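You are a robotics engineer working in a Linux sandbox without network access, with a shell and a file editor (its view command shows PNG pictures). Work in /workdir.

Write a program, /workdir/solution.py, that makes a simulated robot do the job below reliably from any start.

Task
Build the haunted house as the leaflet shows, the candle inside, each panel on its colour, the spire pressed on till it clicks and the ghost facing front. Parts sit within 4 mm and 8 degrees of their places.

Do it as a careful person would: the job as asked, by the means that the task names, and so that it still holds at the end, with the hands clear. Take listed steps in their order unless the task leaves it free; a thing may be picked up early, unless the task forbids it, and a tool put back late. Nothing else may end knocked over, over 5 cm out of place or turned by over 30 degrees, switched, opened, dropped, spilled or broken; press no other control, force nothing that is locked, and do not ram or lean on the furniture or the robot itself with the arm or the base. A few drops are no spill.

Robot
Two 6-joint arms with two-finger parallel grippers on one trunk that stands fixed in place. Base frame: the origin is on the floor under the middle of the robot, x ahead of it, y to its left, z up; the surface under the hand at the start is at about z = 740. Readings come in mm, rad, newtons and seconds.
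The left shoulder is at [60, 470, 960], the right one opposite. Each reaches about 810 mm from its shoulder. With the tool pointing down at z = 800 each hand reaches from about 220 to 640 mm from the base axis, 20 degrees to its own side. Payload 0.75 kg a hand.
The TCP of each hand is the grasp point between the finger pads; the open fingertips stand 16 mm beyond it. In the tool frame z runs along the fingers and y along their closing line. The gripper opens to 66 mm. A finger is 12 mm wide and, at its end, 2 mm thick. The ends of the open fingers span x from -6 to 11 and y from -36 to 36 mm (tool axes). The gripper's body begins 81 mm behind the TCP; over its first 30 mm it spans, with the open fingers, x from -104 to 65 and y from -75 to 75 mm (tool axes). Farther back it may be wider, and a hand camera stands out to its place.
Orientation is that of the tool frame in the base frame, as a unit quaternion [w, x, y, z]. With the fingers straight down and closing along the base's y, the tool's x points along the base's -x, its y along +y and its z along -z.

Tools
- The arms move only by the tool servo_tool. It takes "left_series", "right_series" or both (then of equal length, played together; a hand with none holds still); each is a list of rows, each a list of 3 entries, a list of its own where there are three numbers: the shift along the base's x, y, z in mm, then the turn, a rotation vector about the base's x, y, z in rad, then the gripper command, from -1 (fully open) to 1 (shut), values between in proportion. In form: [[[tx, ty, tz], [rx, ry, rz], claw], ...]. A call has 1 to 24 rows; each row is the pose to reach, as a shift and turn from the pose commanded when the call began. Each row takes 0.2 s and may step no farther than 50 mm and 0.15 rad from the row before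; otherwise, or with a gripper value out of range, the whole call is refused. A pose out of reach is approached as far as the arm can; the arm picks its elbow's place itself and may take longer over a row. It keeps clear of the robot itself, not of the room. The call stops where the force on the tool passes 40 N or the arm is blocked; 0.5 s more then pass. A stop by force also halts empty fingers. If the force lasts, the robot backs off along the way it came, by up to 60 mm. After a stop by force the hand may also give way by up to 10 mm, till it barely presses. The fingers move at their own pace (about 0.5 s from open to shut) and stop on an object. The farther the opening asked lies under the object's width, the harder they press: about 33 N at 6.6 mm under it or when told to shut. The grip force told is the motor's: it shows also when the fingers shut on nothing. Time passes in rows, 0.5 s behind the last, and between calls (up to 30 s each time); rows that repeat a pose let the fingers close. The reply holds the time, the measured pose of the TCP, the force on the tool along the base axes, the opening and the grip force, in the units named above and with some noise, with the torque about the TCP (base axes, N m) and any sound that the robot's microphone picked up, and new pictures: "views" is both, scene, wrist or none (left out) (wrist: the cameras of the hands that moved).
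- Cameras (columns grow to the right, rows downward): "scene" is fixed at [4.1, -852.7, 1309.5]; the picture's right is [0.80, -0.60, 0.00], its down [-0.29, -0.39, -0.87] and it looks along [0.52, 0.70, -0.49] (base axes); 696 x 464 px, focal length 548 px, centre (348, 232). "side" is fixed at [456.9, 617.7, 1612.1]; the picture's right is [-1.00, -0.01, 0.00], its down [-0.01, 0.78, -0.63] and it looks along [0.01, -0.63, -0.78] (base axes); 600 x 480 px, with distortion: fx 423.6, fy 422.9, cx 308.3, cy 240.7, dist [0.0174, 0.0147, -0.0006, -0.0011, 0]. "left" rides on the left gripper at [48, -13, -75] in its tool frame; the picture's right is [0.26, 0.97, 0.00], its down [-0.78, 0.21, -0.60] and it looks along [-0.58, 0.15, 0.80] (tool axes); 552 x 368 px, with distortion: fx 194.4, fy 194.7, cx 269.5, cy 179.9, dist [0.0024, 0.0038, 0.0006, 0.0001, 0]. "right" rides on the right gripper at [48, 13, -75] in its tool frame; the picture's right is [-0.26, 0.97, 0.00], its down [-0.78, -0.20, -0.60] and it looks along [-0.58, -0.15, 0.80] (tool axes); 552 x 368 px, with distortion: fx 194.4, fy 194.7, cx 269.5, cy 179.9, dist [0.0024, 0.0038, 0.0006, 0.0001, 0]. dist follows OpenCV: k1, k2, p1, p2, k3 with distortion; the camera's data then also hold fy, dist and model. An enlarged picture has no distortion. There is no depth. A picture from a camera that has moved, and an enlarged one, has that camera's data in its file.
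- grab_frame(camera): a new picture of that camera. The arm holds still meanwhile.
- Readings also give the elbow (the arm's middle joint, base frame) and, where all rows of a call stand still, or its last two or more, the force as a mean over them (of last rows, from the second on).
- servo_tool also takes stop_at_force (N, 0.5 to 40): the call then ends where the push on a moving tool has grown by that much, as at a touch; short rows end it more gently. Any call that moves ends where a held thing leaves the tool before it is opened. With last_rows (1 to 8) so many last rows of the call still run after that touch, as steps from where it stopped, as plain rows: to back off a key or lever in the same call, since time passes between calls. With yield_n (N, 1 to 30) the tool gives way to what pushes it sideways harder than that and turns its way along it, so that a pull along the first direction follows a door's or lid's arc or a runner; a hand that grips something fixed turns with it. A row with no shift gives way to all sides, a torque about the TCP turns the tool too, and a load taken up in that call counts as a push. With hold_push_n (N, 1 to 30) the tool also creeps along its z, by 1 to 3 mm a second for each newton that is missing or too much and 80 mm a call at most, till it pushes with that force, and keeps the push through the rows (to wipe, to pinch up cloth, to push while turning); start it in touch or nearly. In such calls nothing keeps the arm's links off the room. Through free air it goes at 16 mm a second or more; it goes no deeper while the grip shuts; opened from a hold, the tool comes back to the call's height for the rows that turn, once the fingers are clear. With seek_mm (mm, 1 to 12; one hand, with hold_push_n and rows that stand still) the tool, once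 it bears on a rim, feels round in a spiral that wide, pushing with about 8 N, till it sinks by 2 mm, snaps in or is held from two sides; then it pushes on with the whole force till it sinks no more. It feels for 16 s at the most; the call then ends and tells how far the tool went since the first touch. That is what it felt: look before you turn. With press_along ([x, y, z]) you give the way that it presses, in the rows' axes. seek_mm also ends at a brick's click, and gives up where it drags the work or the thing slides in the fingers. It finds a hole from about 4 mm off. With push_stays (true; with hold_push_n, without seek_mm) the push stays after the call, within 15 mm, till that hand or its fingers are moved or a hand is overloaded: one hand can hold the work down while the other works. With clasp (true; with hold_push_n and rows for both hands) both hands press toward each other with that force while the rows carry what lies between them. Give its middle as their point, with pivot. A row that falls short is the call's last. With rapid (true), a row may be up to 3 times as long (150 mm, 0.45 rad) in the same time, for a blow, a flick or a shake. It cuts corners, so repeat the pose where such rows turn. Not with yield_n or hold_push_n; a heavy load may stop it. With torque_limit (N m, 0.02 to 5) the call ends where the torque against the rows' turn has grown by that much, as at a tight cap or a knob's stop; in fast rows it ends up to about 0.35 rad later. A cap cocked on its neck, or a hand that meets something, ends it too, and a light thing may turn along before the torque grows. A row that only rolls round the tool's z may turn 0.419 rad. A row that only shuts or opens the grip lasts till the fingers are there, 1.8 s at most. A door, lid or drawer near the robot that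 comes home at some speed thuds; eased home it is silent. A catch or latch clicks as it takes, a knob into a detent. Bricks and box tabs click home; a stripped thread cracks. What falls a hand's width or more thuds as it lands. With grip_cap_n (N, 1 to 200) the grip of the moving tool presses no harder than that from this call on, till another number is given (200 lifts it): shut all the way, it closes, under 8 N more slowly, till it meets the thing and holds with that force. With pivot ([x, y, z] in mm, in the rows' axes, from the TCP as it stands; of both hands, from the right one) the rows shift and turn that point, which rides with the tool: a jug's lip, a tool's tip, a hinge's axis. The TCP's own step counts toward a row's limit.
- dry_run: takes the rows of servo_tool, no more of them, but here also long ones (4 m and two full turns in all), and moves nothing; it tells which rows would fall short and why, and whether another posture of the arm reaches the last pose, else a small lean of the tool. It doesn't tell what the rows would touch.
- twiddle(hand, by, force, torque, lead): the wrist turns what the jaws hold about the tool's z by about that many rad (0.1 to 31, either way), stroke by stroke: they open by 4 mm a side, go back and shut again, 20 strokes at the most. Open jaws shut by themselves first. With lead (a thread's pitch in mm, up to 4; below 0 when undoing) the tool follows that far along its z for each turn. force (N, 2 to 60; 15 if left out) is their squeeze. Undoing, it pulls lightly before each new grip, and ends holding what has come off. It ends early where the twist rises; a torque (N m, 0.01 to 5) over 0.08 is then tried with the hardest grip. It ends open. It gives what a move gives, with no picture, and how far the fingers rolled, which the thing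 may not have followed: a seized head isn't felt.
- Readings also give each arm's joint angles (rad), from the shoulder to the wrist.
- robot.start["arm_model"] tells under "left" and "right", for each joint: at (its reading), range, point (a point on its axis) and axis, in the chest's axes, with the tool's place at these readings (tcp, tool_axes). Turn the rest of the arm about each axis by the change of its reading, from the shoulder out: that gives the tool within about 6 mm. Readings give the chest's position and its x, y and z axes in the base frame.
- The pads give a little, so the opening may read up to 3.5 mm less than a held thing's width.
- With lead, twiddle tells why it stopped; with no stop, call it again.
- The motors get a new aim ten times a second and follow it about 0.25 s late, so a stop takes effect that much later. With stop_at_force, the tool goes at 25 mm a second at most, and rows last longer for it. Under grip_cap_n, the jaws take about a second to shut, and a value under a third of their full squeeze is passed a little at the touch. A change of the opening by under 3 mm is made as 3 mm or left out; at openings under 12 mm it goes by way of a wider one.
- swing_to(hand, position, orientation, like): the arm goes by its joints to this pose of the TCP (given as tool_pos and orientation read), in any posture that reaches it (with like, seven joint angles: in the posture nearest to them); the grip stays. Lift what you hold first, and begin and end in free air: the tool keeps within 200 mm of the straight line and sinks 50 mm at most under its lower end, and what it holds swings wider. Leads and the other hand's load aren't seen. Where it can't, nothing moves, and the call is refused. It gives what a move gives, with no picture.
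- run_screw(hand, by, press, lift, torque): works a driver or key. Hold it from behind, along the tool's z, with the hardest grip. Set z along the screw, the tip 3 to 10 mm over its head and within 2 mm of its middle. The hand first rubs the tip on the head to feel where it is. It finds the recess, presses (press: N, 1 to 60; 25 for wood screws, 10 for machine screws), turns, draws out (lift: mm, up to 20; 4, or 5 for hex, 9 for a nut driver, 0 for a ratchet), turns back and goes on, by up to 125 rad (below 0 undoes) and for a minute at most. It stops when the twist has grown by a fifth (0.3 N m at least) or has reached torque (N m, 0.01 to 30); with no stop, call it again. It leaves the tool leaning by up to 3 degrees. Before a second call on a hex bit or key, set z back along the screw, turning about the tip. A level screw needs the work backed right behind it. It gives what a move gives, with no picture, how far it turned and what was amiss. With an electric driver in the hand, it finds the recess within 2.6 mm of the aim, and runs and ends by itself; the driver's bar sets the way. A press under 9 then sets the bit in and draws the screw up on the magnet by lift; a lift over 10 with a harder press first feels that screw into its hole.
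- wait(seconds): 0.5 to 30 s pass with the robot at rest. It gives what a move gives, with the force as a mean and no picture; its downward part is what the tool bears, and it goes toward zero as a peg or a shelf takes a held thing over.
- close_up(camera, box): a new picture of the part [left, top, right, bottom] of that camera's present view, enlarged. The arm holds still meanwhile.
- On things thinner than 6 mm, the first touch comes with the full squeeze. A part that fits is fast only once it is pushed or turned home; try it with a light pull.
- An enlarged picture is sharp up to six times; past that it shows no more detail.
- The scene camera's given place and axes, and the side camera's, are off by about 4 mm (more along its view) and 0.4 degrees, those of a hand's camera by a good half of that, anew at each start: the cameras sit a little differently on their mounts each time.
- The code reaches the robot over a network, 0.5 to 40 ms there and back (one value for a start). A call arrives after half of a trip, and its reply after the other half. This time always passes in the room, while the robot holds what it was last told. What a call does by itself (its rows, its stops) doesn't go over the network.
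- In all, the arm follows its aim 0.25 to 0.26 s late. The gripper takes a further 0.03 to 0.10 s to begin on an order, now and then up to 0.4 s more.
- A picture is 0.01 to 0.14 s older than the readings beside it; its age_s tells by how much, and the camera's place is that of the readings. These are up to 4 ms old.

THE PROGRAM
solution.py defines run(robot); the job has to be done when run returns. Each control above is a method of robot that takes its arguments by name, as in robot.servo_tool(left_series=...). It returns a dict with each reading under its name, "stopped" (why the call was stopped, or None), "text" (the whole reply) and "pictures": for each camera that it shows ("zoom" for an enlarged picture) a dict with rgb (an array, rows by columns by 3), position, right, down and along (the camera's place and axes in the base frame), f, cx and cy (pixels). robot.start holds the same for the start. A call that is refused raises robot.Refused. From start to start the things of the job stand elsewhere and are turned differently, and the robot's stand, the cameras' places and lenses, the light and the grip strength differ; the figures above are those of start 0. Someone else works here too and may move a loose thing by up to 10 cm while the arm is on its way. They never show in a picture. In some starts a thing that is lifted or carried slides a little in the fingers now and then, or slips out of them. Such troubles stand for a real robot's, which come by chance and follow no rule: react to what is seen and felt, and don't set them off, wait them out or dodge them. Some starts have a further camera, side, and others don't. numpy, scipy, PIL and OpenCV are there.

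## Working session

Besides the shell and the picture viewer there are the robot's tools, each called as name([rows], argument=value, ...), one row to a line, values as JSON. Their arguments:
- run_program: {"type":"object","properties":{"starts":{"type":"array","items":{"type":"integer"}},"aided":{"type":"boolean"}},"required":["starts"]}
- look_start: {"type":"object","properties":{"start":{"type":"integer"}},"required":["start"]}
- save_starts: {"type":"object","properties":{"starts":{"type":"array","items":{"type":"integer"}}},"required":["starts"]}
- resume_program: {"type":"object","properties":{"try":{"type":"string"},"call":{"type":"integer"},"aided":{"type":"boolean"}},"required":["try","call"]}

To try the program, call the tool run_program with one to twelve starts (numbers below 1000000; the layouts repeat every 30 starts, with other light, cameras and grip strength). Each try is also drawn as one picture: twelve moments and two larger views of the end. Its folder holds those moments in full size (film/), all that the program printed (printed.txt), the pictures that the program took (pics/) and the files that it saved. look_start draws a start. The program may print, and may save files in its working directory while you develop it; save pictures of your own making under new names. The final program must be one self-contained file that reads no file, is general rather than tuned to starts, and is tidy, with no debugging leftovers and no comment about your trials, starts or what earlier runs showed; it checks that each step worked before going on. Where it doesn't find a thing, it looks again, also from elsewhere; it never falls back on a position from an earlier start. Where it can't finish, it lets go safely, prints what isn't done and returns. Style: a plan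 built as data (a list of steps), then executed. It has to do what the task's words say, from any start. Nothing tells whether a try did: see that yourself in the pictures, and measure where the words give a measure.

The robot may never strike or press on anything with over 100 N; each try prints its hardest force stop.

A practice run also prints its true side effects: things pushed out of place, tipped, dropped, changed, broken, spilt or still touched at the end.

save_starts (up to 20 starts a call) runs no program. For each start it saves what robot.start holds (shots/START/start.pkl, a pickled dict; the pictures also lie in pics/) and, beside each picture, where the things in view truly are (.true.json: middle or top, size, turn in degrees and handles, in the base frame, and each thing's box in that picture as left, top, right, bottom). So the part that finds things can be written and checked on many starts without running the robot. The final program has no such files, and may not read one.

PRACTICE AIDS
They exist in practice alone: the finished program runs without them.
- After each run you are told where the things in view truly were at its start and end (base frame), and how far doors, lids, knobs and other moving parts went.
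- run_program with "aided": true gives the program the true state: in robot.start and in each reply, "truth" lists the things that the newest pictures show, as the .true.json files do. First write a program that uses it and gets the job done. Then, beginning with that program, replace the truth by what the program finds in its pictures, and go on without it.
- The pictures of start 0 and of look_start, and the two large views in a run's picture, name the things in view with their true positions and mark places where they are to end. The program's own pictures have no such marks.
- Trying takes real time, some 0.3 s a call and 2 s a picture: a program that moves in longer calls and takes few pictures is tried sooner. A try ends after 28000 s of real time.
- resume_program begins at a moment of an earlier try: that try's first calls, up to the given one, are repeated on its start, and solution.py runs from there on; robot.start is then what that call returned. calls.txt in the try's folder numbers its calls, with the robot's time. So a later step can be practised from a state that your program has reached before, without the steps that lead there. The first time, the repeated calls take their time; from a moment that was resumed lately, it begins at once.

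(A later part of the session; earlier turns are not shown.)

View /tmp/m1.png

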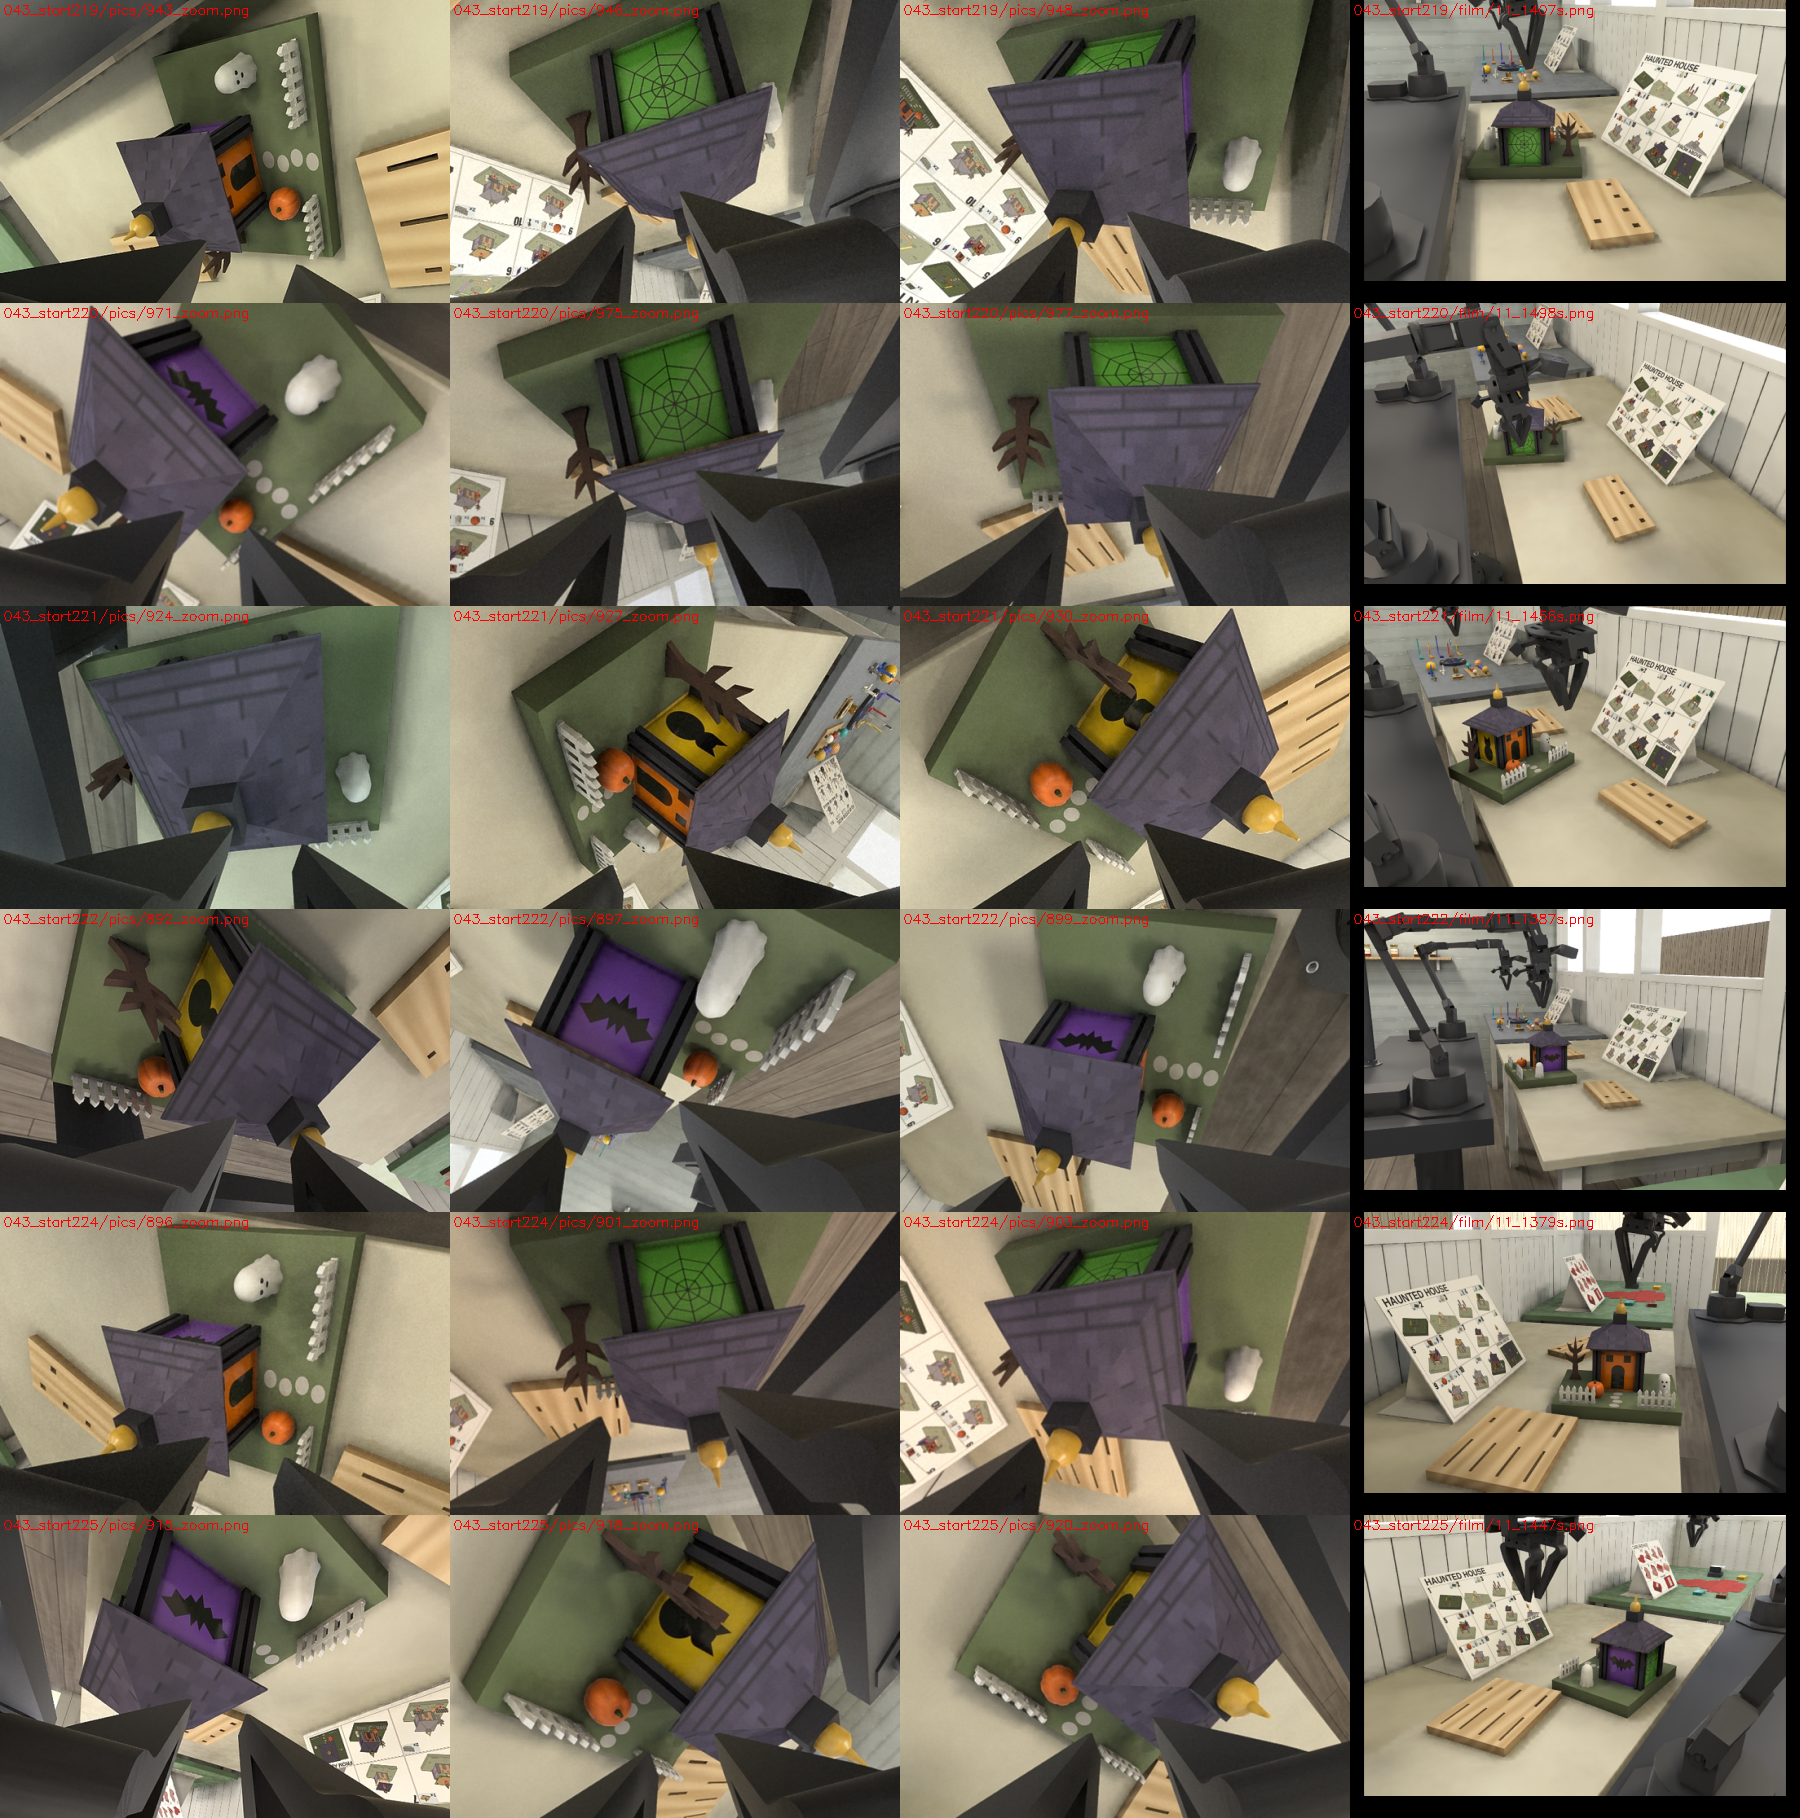

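View /tmp/m2.png

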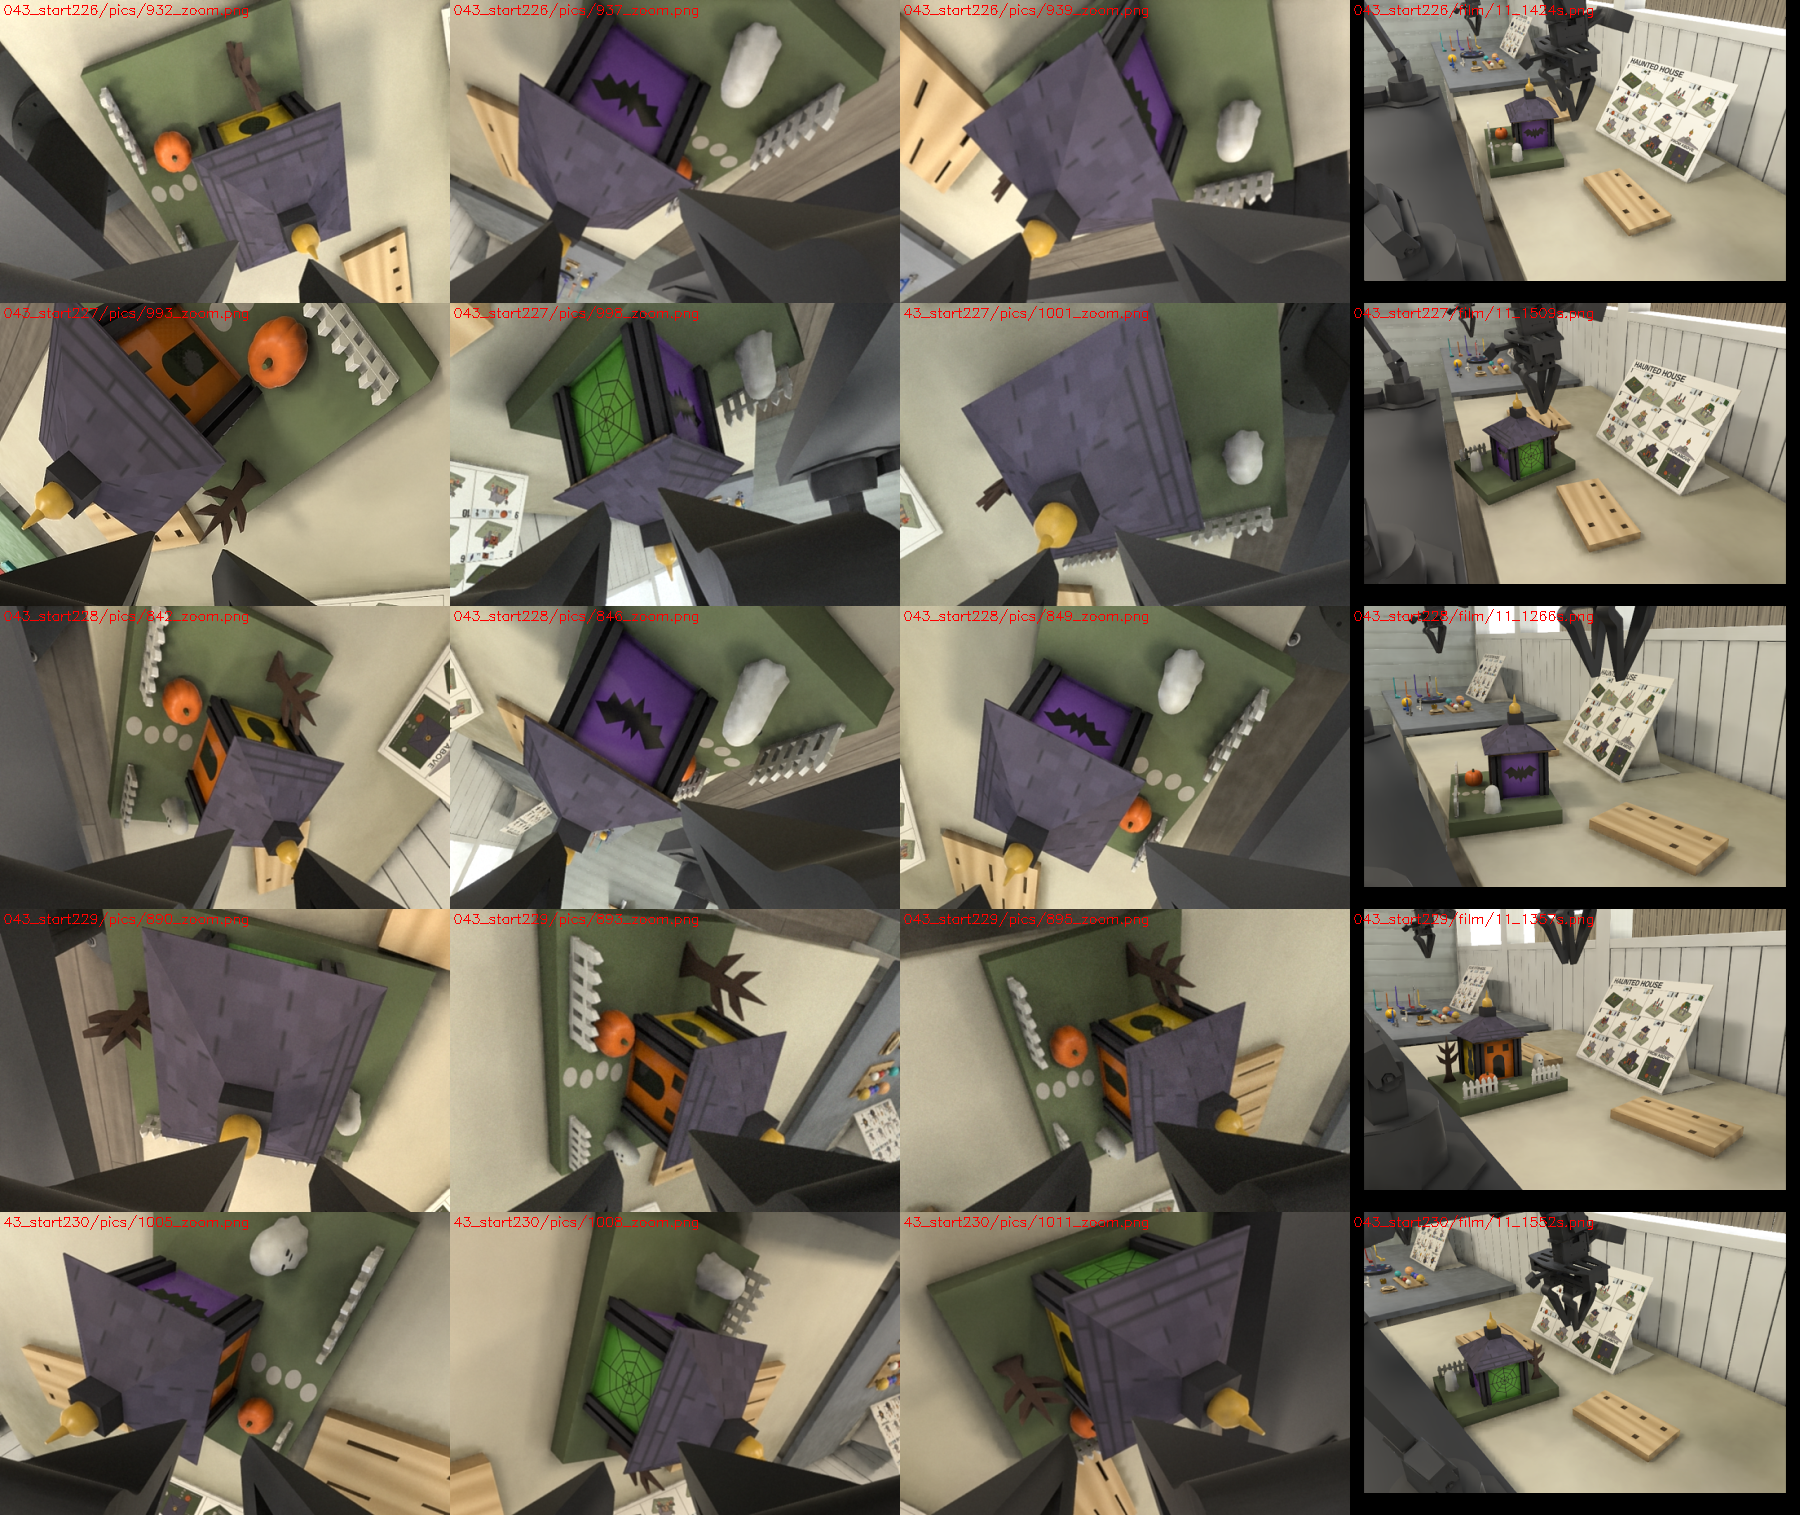

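View /workdir/runs/043_start223/film.png

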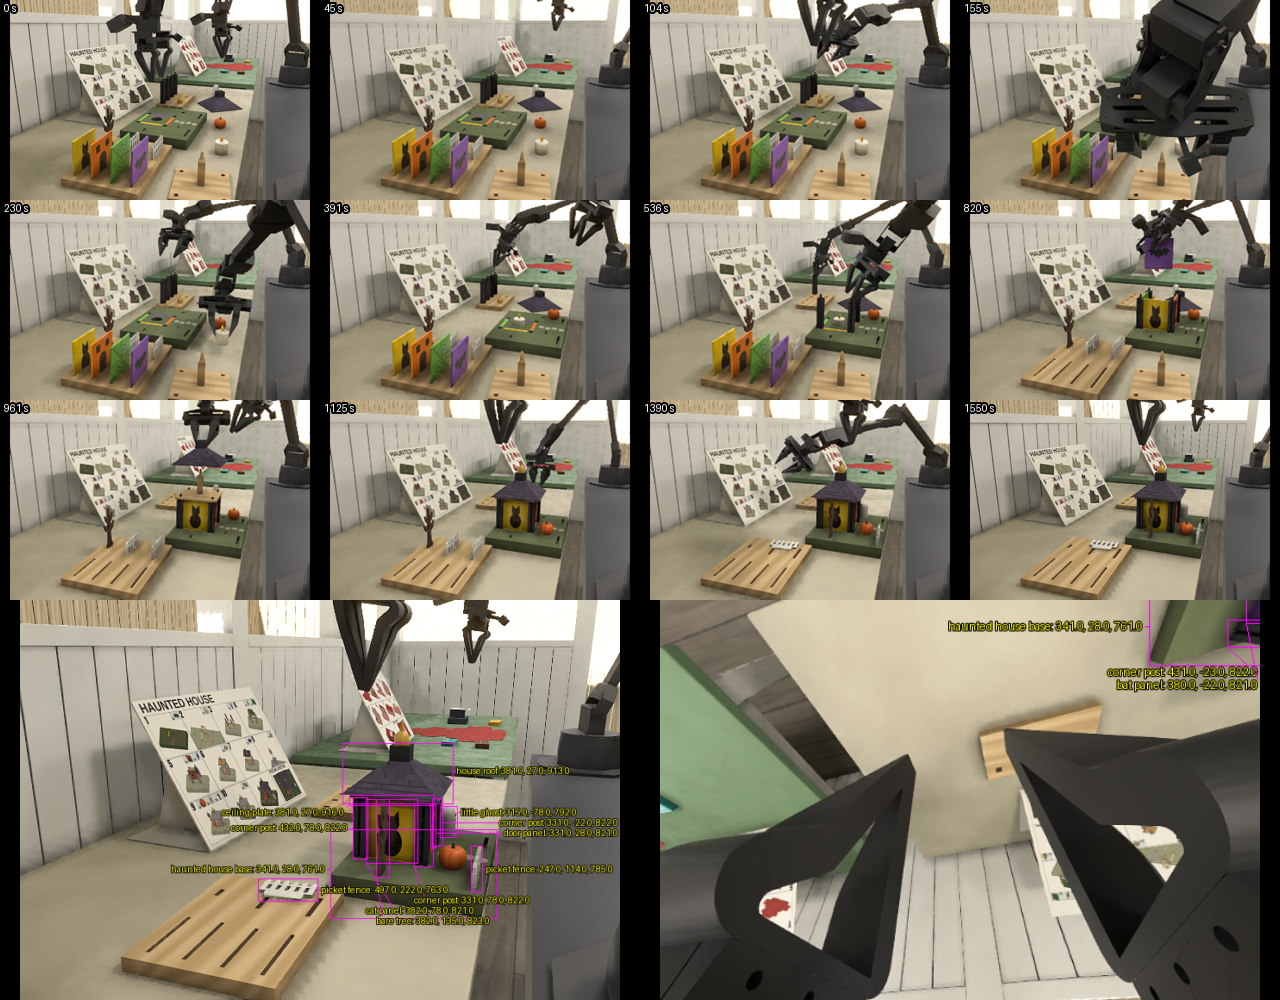

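```bash
cd /workdir && wc -l src/*.py && cat src/b_models.py
```

```text
   244 src/a_math.py
   209 src/b_models.py
   371 src/c_world.py
   257 src/d_see.py
   119 src/e_scene.py
   187 src/f_move.py
   354 src/g_find.py
   290 src/h_route.py
   325 src/i_handle.py
   258 src/j_build.py
    43 src/z_plan.py
  2657 total


# ---------------------------------------------------------------- the kit

TABLE_Z, BOARD_Z = 740.0, 760.0
TABLE = (185, 176, 145)
LAWN, HOLE, STONE, WOOD = (112, 121, 82), (32, 33, 23), (192, 185, 162), (192, 161, 110)
ORANGE, GREEN, YELLOW, PURPLE = (232, 133, 48), (125, 185, 78), (238, 203, 55), (155, 106, 175)
BLACK, SLATE, BARK, WHITE = (62, 59, 55), (86, 79, 86), (106, 82, 64), (215, 210, 190)
GOLD, RIND, WAX, FLAME = (223, 174, 70), (235, 115, 42), (226, 220, 189), (255, 205, 90)


@dataclass(eq=False)
class Model:
    """A thing's shape, with z up from the plane that it sits on when it is in its place."""
    solids: list
    turns: int = 1          # in how many turns about z it looks the same; 0 if it is round
    entry: float = 0.0      # how far it goes down from the first touch until it sits
    grasps: list = ()       # more of them follow from its turns
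    leans: tuple = (0,)     # by how many degrees about its x it is tipped when it rests on a flat top
    stands: bool = False    # whether it can be set down on the way
    bother: float = 3.5     # what it costs to change hands or grasps on the way
    snap: float = 0.0       # how much of its way down it has to be pressed
    tips: list = ()         # grasps from which the fingers bear on it from above

    def __post_init__(self):
        self.corners = np.concatenate([solid.corners for solid in self.solids])
        self.low, self.high = self.corners.min(0), self.corners.max(0)
        self.middle = (self.low + self.high) / 2
        self.radius = np.linalg.norm(self.corners - self.middle, axis=1).max()
        self.foot = self.corners[self.corners[:, 2] < self.low[2] + 0.5]

    def cloud(self):
        cloud = np.concatenate([skin(self.solids, 7)[0]] + [solid.ridges(3.5) for solid in self.solids])
        return cloud[np.unique(np.round(cloud / 3), axis=0, return_index=True)[1]]

    def rests(self):
        """Its poses at rest on the plane z = 0, with its middle over the origin."""
        turned = [pose(R=rot_x(lean * DEG)) @ pose(-self.middle) for lean in self.leans]
        return [raised(T, -apply(T, self.corners)[:, 2].min()) for T in turned]

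    def alike(self, T, if_round=18):
        """The poses in which it looks as it does in this one."""
        count = self.turns or if_round
        return np.array([T @ flat_pose(0, 0, 0, 2 * np.pi * k / count) for k in range(count)])


@dataclass(eq=False)
class Grasp:
    pose: np.ndarray        # of the tool, in the thing's frame
    width: float
    cost: float


def grasps(spots, width, tilts=range(-70, 71, 10), headings=(0,), cost=0.0, short=0.0):
    """Grasps with the pads on these spots (x, z), or some mm short; the fingers close level and across the heading."""
    found = []
    for (x, z), heading, tilt in itertools.product(spots, headings, tilts):
        R = tool_axes(heading * DEG, tilt * DEG)
        found.append(Grasp(pose(np.array([x, 0, z]) - R @ (PAD + short * UP), R), width, cost + 0.3 * (tilt < -5)))
    return found


PAD = np.array([2.5, 0.0, 7.0])


def tenon(length, width, depth, colour, chamfer=2.0):
    return loft([(-depth, length - 2 * chamfer, width - 2 * chamfer), (3 - depth, length, width), (0, length, width)], colour)


def holes(size, places, z=0.0):
    return [block(size, z - 1, z + 0.02, HOLE, at) for at in places]


def base_model():
    solids = [block((280, 220), -32, 0, LAWN), lathe([(-1, 19.8), (0.02, 19.8)], (57, 61, 42), (0, 40), sides=32),
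              lathe([(0, 3), (7, 3), (11, 1.5)], (173, 150, 100), (-50, -56), sides=12, sharp=False)]
    solids += holes((12.8, 12.8), [(-50, -10), (50, -10), (-50, 90), (50, 90), (106, -25.6)])
    solids += holes((20.8, 6.8), [(-108, 40)]) + holes((56.8, 6.8), [(-85, -95), (85, -95)])
    solids += [block((76, 10), -1, 0.3, ORANGE, (0, -10)), block((76, 10), -1, 0.3, GREEN, (0, 90)),
               block((10, 76), -1, 0.3, YELLOW, (-50, 40)), block((10, 76), -1, 0.3, PURPLE, (50, 40))]
    solids += [lathe([(-1, 11), (0.3, 11)], STONE, at, squash=8.5 / 11)
               for at in ((3, -34.5), (-3, -55.5), (3, -76.5), (-3, -97.5))]
    return Model(solids)


def candle_model():
    return Model([lathe([(0, 17), (2, 19), (34.5, 19), (36, 17.5)], WAX, sides=32),
                  lathe([(36, 2.1), (42, 4.2), (50, 2.4), (55, 0.4)], FLAME, sides=12)],
                 0, 14, grasps([(0, 28)], 38), (0, 90), stands=True)


def post_model():
    return Model([block((20, 20), 0, 100, BLACK), tenon(12, 12, 13, BLACK),
                  lathe([(100, 4), (106, 4), (113, 1.9)], BLACK, sides=16)],
                 4, 13, grasps([(0, 76)], 20) + grasps([(0, 88)], 20, cost=0.6)
                 + grasps([(0, 55)], 20, (-70, -55, -40, 40, 55, 70), cost=0.6, short=5), (0, 90), bother=6)


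def panel_model(colour):
    return Model([loft([(0, 85, 2), (3, 89, 4), (99, 89, 4)], colour)],
                 2, 100, grasps([(-18, 63), (0, 63), (18, 63)], 4, range(-40, 41, 10)) + grasps([(-18, 73), (18, 73)], 4, cost=0.4)
                 + grasps([(-16, 85), (16, 85)], 4, cost=1) + grasps([(-35, 85), (35, 85)], 4, cost=1.8), bother=8)


def ceiling_model():
    solids = [block((130, 130), 0, 6, WOOD), loft([(6, 16, 16), (63, 16, 16), (69, 10.2, 10.2)], WOOD),
              lathe([(69, 3.9), (83, 3.9), (88, 2)], WOOD, sides=16)]
    solids += [lathe([(5, 5), (6.02, 5)], (95, 80, 60), (x, y), sides=16) for x in (-50, 50) for y in (-50, 50)]
    return Model(solids, 4, 13, grasps([(0, 42)], 16), bother=15)


def roof_model():
    return Model([loft([(0, 148, 148), (46, 32, 32)], SLATE), block((32, 32), 46, 70, BLACK)] + holes((16.8, 16.8), [(0, 0)], 70),
                 4, 82, grasps([(0, 59)], 32), bother=15)


def spire_model():
    return Model([lathe([(0, 11.7), (14.5, 12), (18, 9.5), (22.5, 3.7)], GOLD), lathe([(22.5, 3.7), (40, 1.2)], GOLD, sides=12)],
                 0, 13, grasps([(0, 15.5)], 24), (0, 90), stands=True, snap=4, tips=grasps([(0, 33)], 7, range(-50, 51, 10), short=3))


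def pumpkin_model():
    body = [(0, 12), (1.5, 15), (7, 18.7), (13, 20.3), (20, 20.3), (27, 18.7), (31.5, 15), (32.6, 11)]
    return Model([lathe(body, RIND), lathe([(32.6, 2.9), (40, 2)], (60, 65, 35), sides=8)],
                 0, 12, grasps([(0, 17)], 41, short=2) + grasps([(0, 18)], 41, cost=4, short=7), (0, 90), stands=True)


FACE = np.array([(-4.5, -13.5, 39.3), (4.5, -13.5, 39.3), (0, -14.4, 29.2)])


@functools.lru_cache(None)
def ghost_model(faced):
    """With its face, its wavy hem and its square foot, or round while it is not known where the face is."""
    solids = [lathe([(12, 15.2), (35, 14), (42, 13.2), (48, 11.2), (52.5, 6.6), (54.3, 2.5)], WHITE)]
    if faced:
        fold = np.r_[lathe([(0, 16.1), (14, 15)]).corners, [(17.9, 0, 0), (-17.9, 0, 0)]]
        solids += [Solid(fold @ rot_z(k * np.pi / 4), WHITE) for k in range(4)] + [block((12, 12), -12, 0, WHITE, sharp=False)]
        solids += [Solid(apply(pose(at, rot_x(np.pi / 2)), lathe([(-0.4, r), (0.4, r)], sides=12).corners), HOLE)
                   for at, r in zip(FACE, (1.9, 1.9, 2.3))]
    else:
        solids += [lathe([(0, 17), (14, 15)], WHITE, sharp=False), lathe([(-12, 5), (0, 7)], WHITE, sides=12, sharp=False)]
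    headings = range(0, 360, 15) if faced else (0,)
    return Model(solids, int(faced), 12, grasps([(0, 30)], 28, range(-105, 106, 15), headings, short=3), (0, 97),
                 stands=True, bother=5)


def tree_model():
    outlines = [[(-15.8, 0), (15.8, 0), (7, 20.5), (-7, 20.5)], [(-7, 20.5), (7, 20.5), (4.3, 80), (-4.3, 80)],
                [(-4.3, 80), (4.3, 80), (0, 115)]]
    for branch in ([(5.9, 44.5), (18.6, 52), (26.7, 71.5), (5.4, 55)], [(4.8, 69.5), (14.5, 76.5), (20.3, 96), (4.3, 80)]):
        outlines += [branch, [(-x, z) for x, z in branch]]
    return Model([slab(outline, 6, BARK) for outline in outlines] + [tenon(20, 6, 13, BARK, 1.5)], 2, 13,
                 grasps([(0, 52), (0, 75)], 6) + grasps([(-11, 84), (11, 84)], 6, cost=0.5)
                 + grasps([(0, 97)], 6, range(-50, 51, 10), cost=1.5)
                 + grasps([(0, 30)], 6, (-60, -50, -40, 40, 50, 60, 70), cost=0.3)
                 + grasps([(0, 31)], 13, (-70, -60, 60, 70, 80), (90,), cost=1, short=2))


def fence_model():
    solids = [block((80, 6), 0, 5, WHITE), block((80, 6), 20.7, 25.7, WHITE), tenon(56, 6, 13, WHITE, 1.5)]
    solids += [loft([(0, 8.2, 5.8), (33.3, 8.2, 5.8), (39.5, 0.4, 5.8)], WHITE, (x, 0)) for x in (np.arange(6) - 2.5) * 14.05]
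    return Model(solids, 2, 13, grasps([(0, 23)], 6) + grasps([(-14, 23), (14, 23)], 6, cost=0.35)
                 + grasps([(-28, 23), (28, 23)], 6, cost=0.9))


def post_rack_model():
    return Model([block((230, 120), -20, 0, WOOD, (0, -35))] + holes((12.8, 12.8), [(x, 0) for x in (-87, -29, 29, 87)] + [(57, -67)]))


def panel_rack_model():
    return Model([block((248, 190), -20, 0, WOOD)] + holes((89.8, 4.8), [(-62, y) for y in (-72, -24, 24, 72)])
                 + holes((56.8, 6.8), [(62, -72), (62, 0)]) + holes((20.8, 6.8), [(62, 72)]))


def kit():
    post, fence = post_model(), fence_model()
    return {'base': base_model(), 'post rack': post_rack_model(), 'panel rack': panel_rack_model(),
            'post 1': post, 'post 2': post, 'post 3': post, 'post 4': post, 'fence 1': fence, 'fence 2': fence,
            'yellow panel': panel_model(YELLOW), 'green panel': panel_model(GREEN),
            'orange panel': panel_model(ORANGE), 'purple panel': panel_model(PURPLE),
            'roof': roof_model(), 'ceiling': ceiling_model(), 'tree': tree_model(), 'spire': spire_model(),
            'pumpkin': pumpkin_model(), 'candle': candle_model(), 'ghost': ghost_model(False)}


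RACKED = {
    'post rack': {**{f'post {k + 1}': (58 * k - 87, 0, 0) for k in range(4)}, 'spire': (-56, -68, 0)},
    'panel rack': {'purple panel': (-62, -72, -14), 'green panel': (-62, -24, -14), 'orange panel': (-62, 24, -14),
                   'yellow panel': (-62, 72, -14), 'fence 1': (62, -72, 0), 'fence 2': (62, 0, 0), 'tree': (62, 72, 0)}}
SPARE_HOLE = (57, -67, 0)


@functools.lru_cache(None)
def fingers_model(opening):
    sections = ((17, (-3, 8.5), 2), (-42, (-25, 30), 22), (-77, (-20, 24), 25))
    return Model([Solid([(x, side * (opening / 2 + y), z) for z, xs, thickness in sections for x in xs for y in (0, thickness)])
                  for side in (-1, 1)])


@functools.lru_cache(None)
def hand_model(opening):
    boxes = [((-23, 16), (-76, 76), (-77, -96)), ((38, 66), (-26, 26), (-64, -91)),
             ((-105, -25), (-24, 24), (-93, -136)), ((-33, 33), (-33, 33), (-96, -230))]
    return Model(fingers_model(opening).solids + [Solid(list(itertools.product(*box))) for box in boxes])


FOREARM = Model([block((60, 60), 0, 300)])
```

```bash
cd /workdir && cat src/j_build.py src/z_plan.py
```

```text
# ---------------------------------------------------------------- the job

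SHIFT_ALLOWED, TURN_ALLOWED, TRIES = 3.2, 6.5 * DEG, 12


@dataclass
class Step:
    action: str
    part: str
    seat: tuple = None      # x, y, z and the turn in degrees, in the base's frame
    handle: str = None      # the part by which a board is slid
    leash: float = 0.0      # how far it may be slid in all
    remedy: 'Step' = None   # the slide that helps while the hands find no way


class Builder:
    """Carries out the steps of a plan."""

    def __init__(self, robot, plan):
        self.scene = scene = Scene(robot)
        self.mover, self.router = Mover(scene), Router(scene)
        self.finder = Finder(scene, self.mover)
        self.handler = Handler(scene, self.mover, self.finder)
        self.base = scene.things['base']
        self.seats = {scene.things[step.part]: flat_pose(*step.seat[:3], step.seat[3] * DEG) for step in plan if step.seat}
        self.slid = dict.fromkeys(scene.things.values(), 0.0)    # by handle, how far its board has been slid

    def persist(self, attempt, failure):
        """Repeats an attempt until it tells that all is well; a held thing that keeps giving trouble is taken anew."""
        troubles = 0
        for _ in range(TRIES):
            try:
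                for arm in self.scene.arms:
                    if troubles > 3 and arm.held and len(arm.held.model.leans) > 1:
                        troubles = 0
                        self.put_away(arm)
                if attempt():
                    return
            except Trouble as trouble:
                print(f'{trouble}; trying again')
                L('TROUBLE', trouble)
                troubles += 1
                if trouble.thing:
                    trouble.thing.missed = True
        raise Stuck(failure)

    def locate(self, *things):
        for thing in things:
            thing.missed &= thing.holder not in self.scene.arms
            if (thing.missed or not thing.found) and not (self.finder.find_again(thing) or self.finder.find_again(thing)):
                raise Stuck(f'the {thing.name} is nowhere to be seen')

    def seated(self, thing):
        """Whether a part has been seen to sit in its place."""
        if not thing.found or thing.missed or thing.holder in self.scene.arms or thing.model.snap and not thing.fast:
            return False
        local, model = inverse(self.base.pose) @ thing.pose, thing.model
        turn = min(norm(gap(T, self.seats[thing])[3:]) for T in model.alike(local, 180))
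        return norm(apply(local, model.middle) - apply(self.seats[thing], model.middle)) < SHIFT_ALLOWED and turn < TURN_ALLOWED

    def open_jobs(self):
        return [(thing, seat) for thing, seat in self.seats.items() if thing.found and not self.seated(thing)]

    # moving parts

    def plan_route(self, thing, ends, shunned, **wishes):
        for gape in (GAPE, NARROW_GAPE):
            holds, cost = self.router.route(thing, ends, shunned, gape, **wishes)
            L('route', thing.name, round(cost, 1), gape, [(hold.arm.side, hold.end[:3, 3].round(), apply(hold.grasp.pose, PAD).round()) for hold in holds])
            if np.isfinite(cost):
                return holds
        raise NoWay(thing)

    def pick_up(self, thing, hold, shunned):
        if thing.holder not in self.scene.arms:
            shunned.append(hold)
            self.handler.take(thing, hold)

    def set_down(self, arm, T):
        """Stands the held thing on the lawn or on the table."""
        host = self.base if T[2, 3] + arm.held.model.low[2] > BOARD_Z else None
        self.handler.put(arm, host, inverse(frame_of(host)) @ T, 0)

    def carry(self, thing, shunned):
        """Takes a part to its seat, or to where it is set down on its way there."""
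        before, model = self.base.pose, thing.model
        if model.snap and thing.holder is self.base and norm(thing.local[:3, 3] - self.seats[thing][:3, 3]) < 2 * model.snap:
            return self.handler.press_again(thing, self.router.hold_to_press(thing))
        try:
            holds = self.plan_route(thing, [before @ self.seats[thing]], shunned)
        except NoWay:
            if model.stands:
                return self.detour(thing, shunned, (before @ self.seats[thing])[:3, 3])
            if thing.holder in self.scene.arms:
                return self.put_back(thing)
            raise
        self.pick_up(thing, holds[0], shunned)
        if thing.name == 'ghost' and not model.turns:
            return self.show_face(holds[0].arm, shunned)
        if len(holds) > 1 and model.stands:
            return self.set_down(holds[0].arm, holds[0].end)
        if len(holds) > 1:
            shunned.append(holds[1])
            self.handler.pass_on(thing, *holds)
        self.handler.put(holds[-1].arm, self.base, inverse(before) @ holds[-1].end, model.entry)

    def untried(self, thing, shunned, spots):
        """The spots where a thing has not stood yet."""
        been = [hold.start for hold in shunned] + [thing.pose] * (thing.holder not in self.scene.arms)
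        return [T for T in spots if all(norm((T - other)[:3, 3]) > 35 for other in been)]

    def stand_aside(self, thing, shunned, spots=None, direct=True, towards=None):
        """Stands a thing on one of these spots or on the way to one, or else on any free one."""
        spots = spots or self.untried(thing, shunned, self.router.free_spots(thing))
        holds = self.plan_route(thing, spots, shunned, direct=direct, towards=towards)
        self.pick_up(thing, holds[0], shunned)
        self.set_down(holds[0].arm, holds[0].end)

    def detour(self, thing, shunned, seat):
        """Takes a thing that has no way to its seat towards a spot that has one, or else just nearer."""
        try:
            spots = self.untried(thing, shunned, self.router.spots_to_wait(thing, self.seats))
            self.stand_aside(thing, shunned, spots, direct=False, towards=seat)
        except NoWay:
            self.stand_aside(thing, shunned, towards=seat)

    def put_back(self, thing):
        """Takes the held thing back to where it came from, or to any free place for its like in that rack."""
        host, spot = thing.home
        places = [place for name, place in RACKED.get(host and host.name, {}).items()
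                  if np.allclose(self.scene.things[name].model.high, thing.model.high)
                  and all(norm(part.local[:3, 3] - place) > 10 for part in self.scene.family(host)[1:])]
        before = frame_of(host)
        holds = self.plan_route(thing, [before @ T for T in [*map(pose, places)] or [spot]], [])
        if len(holds) > 1:
            self.handler.pass_on(thing, *holds)
        self.handler.put(holds[-1].arm, host, inverse(before) @ holds[-1].end, 0 if host is None else min(thing.model.entry, 14))

    # the ghost's face

    def look_at_face(self, arm, ghost, doubt, **wishes):
        if self.mover.watch(arm, landmarks(ghost), 190, **wishes):
            picture = self.scene.picture(arm, around(landmarks(ghost), 40))
            self.finder.track(picture, ghost, doubt)
            self.finder.find_face(picture, ghost)

    def look_for_face(self, ghost):
        """Looks at the standing ghost from more sides."""
        arm, seen = self.finder.viewer(ghost.pose[:3, 3]), []
        while len(seen) < 4 and not ghost.model.turns and ghost.pose[2, 2] > 0.9:
            self.look_at_face(arm, ghost, NUDGED, slope=28, bias=away_from(seen))
            seen.append(self.finder.sight(arm, ghost))

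    def show_face(self, arm, shunned):
        """Shows the held ghost to the other hand, and stands it elsewhere if its face stays hidden."""
        ghost, front = arm.held, tool_axes(-65 * arm.flank * DEG, 100 * DEG)[:, 2]
        for swing in (0, 35, -35):
            axes, space = tool_axes((swing - 65 * arm.flank) * DEG, 60 * DEG), self.scene.space()
            postures = [arm.posture(pose((400, arm.flank * y, z), axes)) for y, z in ((90, 980), (90, 1060), (90, 1130), (250, 980))]
            postures = [q for q in postures
                        if np.isfinite(arm.chain.strain(q)) and space.clearance(self.mover.laden(arm, q), 40) >= 40]
            if postures and not ghost.model.turns:
                self.mover.make_way(arm, postures[:1])
                if self.mover.go(arm, postures[0]):
                    self.look_at_face(arm.mate, ghost, SLID, slope=20, bias=lambda sights: 5 * (1 + sights @ front))
        if not ghost.model.turns:
            self.stand_aside(ghost, shunned, towards=self.base.pose[:3, 3])

    # the steps

    def survey(self, step):
        self.finder.survey()

    def install(self, step):
        """Puts a part in its place."""
        thing, shunned, refusals = self.scene.things[step.part], [], itertools.count()

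        def attempt():
            self.locate(self.base, thing)
            if thing.name == 'ghost' and thing.holder not in self.scene.arms:
                self.look_for_face(thing)
            try:
                if not self.seated(thing):
                    self.carry(thing, shunned)
            except NoWay:
                if step.remedy and thing.holder not in self.scene.arms and next(refusals) % 2:
                    self.slide(step.remedy, needed=True)
                raise
            return self.seated(thing)

        self.persist(attempt, f'the {thing.name} is not in its place')

    def slide(self, step, needed=False):
        """Slides a board to where the hands reach better, if that is needed or worth it; the pumpkin makes room."""
        host, handle, pumpkin = (self.scene.things[name] for name in (step.part, step.handle, 'pumpkin'))
        home, leash, moves, shunned, spots = host.pose, step.leash - self.slid[handle], [], [], []

        def attempt():
            self.locate(host, handle, pumpkin)
            if pumpkin.holder in self.scene.arms:
                self.stand_aside(pumpkin, shunned, spots)
            if len(moves) > 2 or handle.holder is not host:
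                return True
            worth = -np.inf if needed and not moves else 8
            move = self.router.best_tow(self.open_jobs(), host, handle, home, leash, [pumpkin], worth)
            if move is None:
                return True
            L('tow', gap(host.pose, move @ host.pose) * [1, 1, 1, 57, 57, 57])
            swept = Space([(between(host.pose, move @ host.pose, share), host.model) for share in (0.35, 0.7, 1)], 0)
            if pumpkin.holder is not host and swept.clearance([(pumpkin.pose, pumpkin.model)], 8) < 8:
                spots[:] = self.router.spots_to_wait(pumpkin, self.seats, move, swept, pumpkin.model.bother + 3)
                self.stand_aside(pumpkin, shunned, spots)
            moves.append(move)
            self.handler.tow(host, handle, *self.router.tow_hold(host, handle, move))
            host.missed = True
            return False

        self.persist(attempt, f'the {host.name} cannot be slid')
        self.slid[handle] += norm((host.pose - home)[:2, 3]) * bool(moves)

    def inspect(self, step):
        """Looks the house over from both sides, and puts back what is not in its place."""
        points, shares = np.concatenate([landmarks(part) for part in self.seats]), {}
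        for arm in self.scene.arms:
            self.mover.park(arm.mate)
            for slope in (25, 50):
                if self.finder.look_from_elsewhere(arm, points, 330, slope=slope, through=self.scene.present()):
                    picture = self.scene.picture(arm, around(points, 20))
                    self.finder.track(picture, self.base, NUDGED)
                    self.finder.find_face(picture, self.scene.things['ghost'])
                    for part in self.seats:
                        fit = self.scene.fit(picture, part)
                        if fit.edges and len(fit.edges) > 40:
                            shares[part] = max(shares.get(part, 0), fit.share + 10 / len(fit.edges))
        L('INSPECT', {part.name: round(float(share), 2) for part, share in shares.items()})
        for part in self.seats:
            part.missed = shares.get(part, 1) < 0.75
            self.install(Step('install', part.name))

    def put_away(self, arm):
        """Stands the held thing somewhere or puts it back, or else lays it on the table."""
        for _ in range(2):
            with contextlib.suppress(Trouble):
                if arm.held:
                    self.stand_aside(arm.held, []) if arm.held.model.stands else self.put_back(arm.held)
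        if arm.held:
            self.handler.lay_down(arm)

    def rest(self):
        """Puts down what the hands hold, and takes them clear."""
        for arm, action in itertools.product(self.scene.arms, (self.put_away, self.mover.park)):
            try:
                if arm.held or action != self.put_away:
                    action(arm)
            except (Trouble, self.scene.robot.Refused) as trouble:
                print(trouble)


SLIDE_BASE = Step('slide', 'base', handle='candle', leash=180)
SLIDE_RACK = Step('slide', 'panel rack', handle='purple panel', leash=44)
SLIDE_HOUSE = Step('slide', 'base', handle='ghost', leash=80)

PLAN = [
    Step('survey', 'base'),
    Step('install', 'candle', (0, 40, -14, 0)),
    SLIDE_BASE,
    Step('install', 'post 1', (-50, -10, 0, 0)),
    Step('install', 'post 2', (50, -10, 0, 0)),
    Step('install', 'post 3', (-50, 90, 0, 0)),
    Step('install', 'post 4', (50, 90, 0, 0)),
    SLIDE_RACK,
    Step('install', 'yellow panel', (-50, 40, 0, 90), remedy=SLIDE_RACK),
    Step('install', 'green panel', (0, 90, 0, 0), remedy=SLIDE_RACK),
    Step('install', 'orange panel', (0, -10, 0, 0), remedy=SLIDE_RACK),
    Step('install', 'purple panel', (50, 40, 0, 90), remedy=SLIDE_RACK),
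    Step('install', 'ceiling', (0, 40, 100, 0)),
    Step('install', 'roof', (0, 40, 106, 0)),
    Step('install', 'spire', (0, 40, 176, 0)),
    Step('install', 'pumpkin', (-50, -56, 0, 0)),
    Step('install', 'ghost', (106, -25.6, 0, 0)),
    Step('install', 'tree', (-108, 40, 0, 0), remedy=SLIDE_HOUSE),
    Step('install', 'fence 1', (-85, -95, 0, 0), remedy=SLIDE_HOUSE),
    Step('install', 'fence 2', (85, -95, 0, 0), remedy=SLIDE_HOUSE),
    Step('inspect', 'base'),
]


def run(robot):
    builder = Builder(robot, PLAN)
    for number, step in enumerate(PLAN):
        try:
            L('=====', step.action, step.part, builder)
            getattr(builder, step.action)(step)
        except (Stuck, Trouble, ValueError, robot.Refused) as trouble:
            print(f'Stopped: {trouble}. Not done:', ', '.join(f'{left.action} {left.part}' for left in PLAN[number:]))
            break
    else:
        print('The haunted house is built.')
    builder.rest()
```

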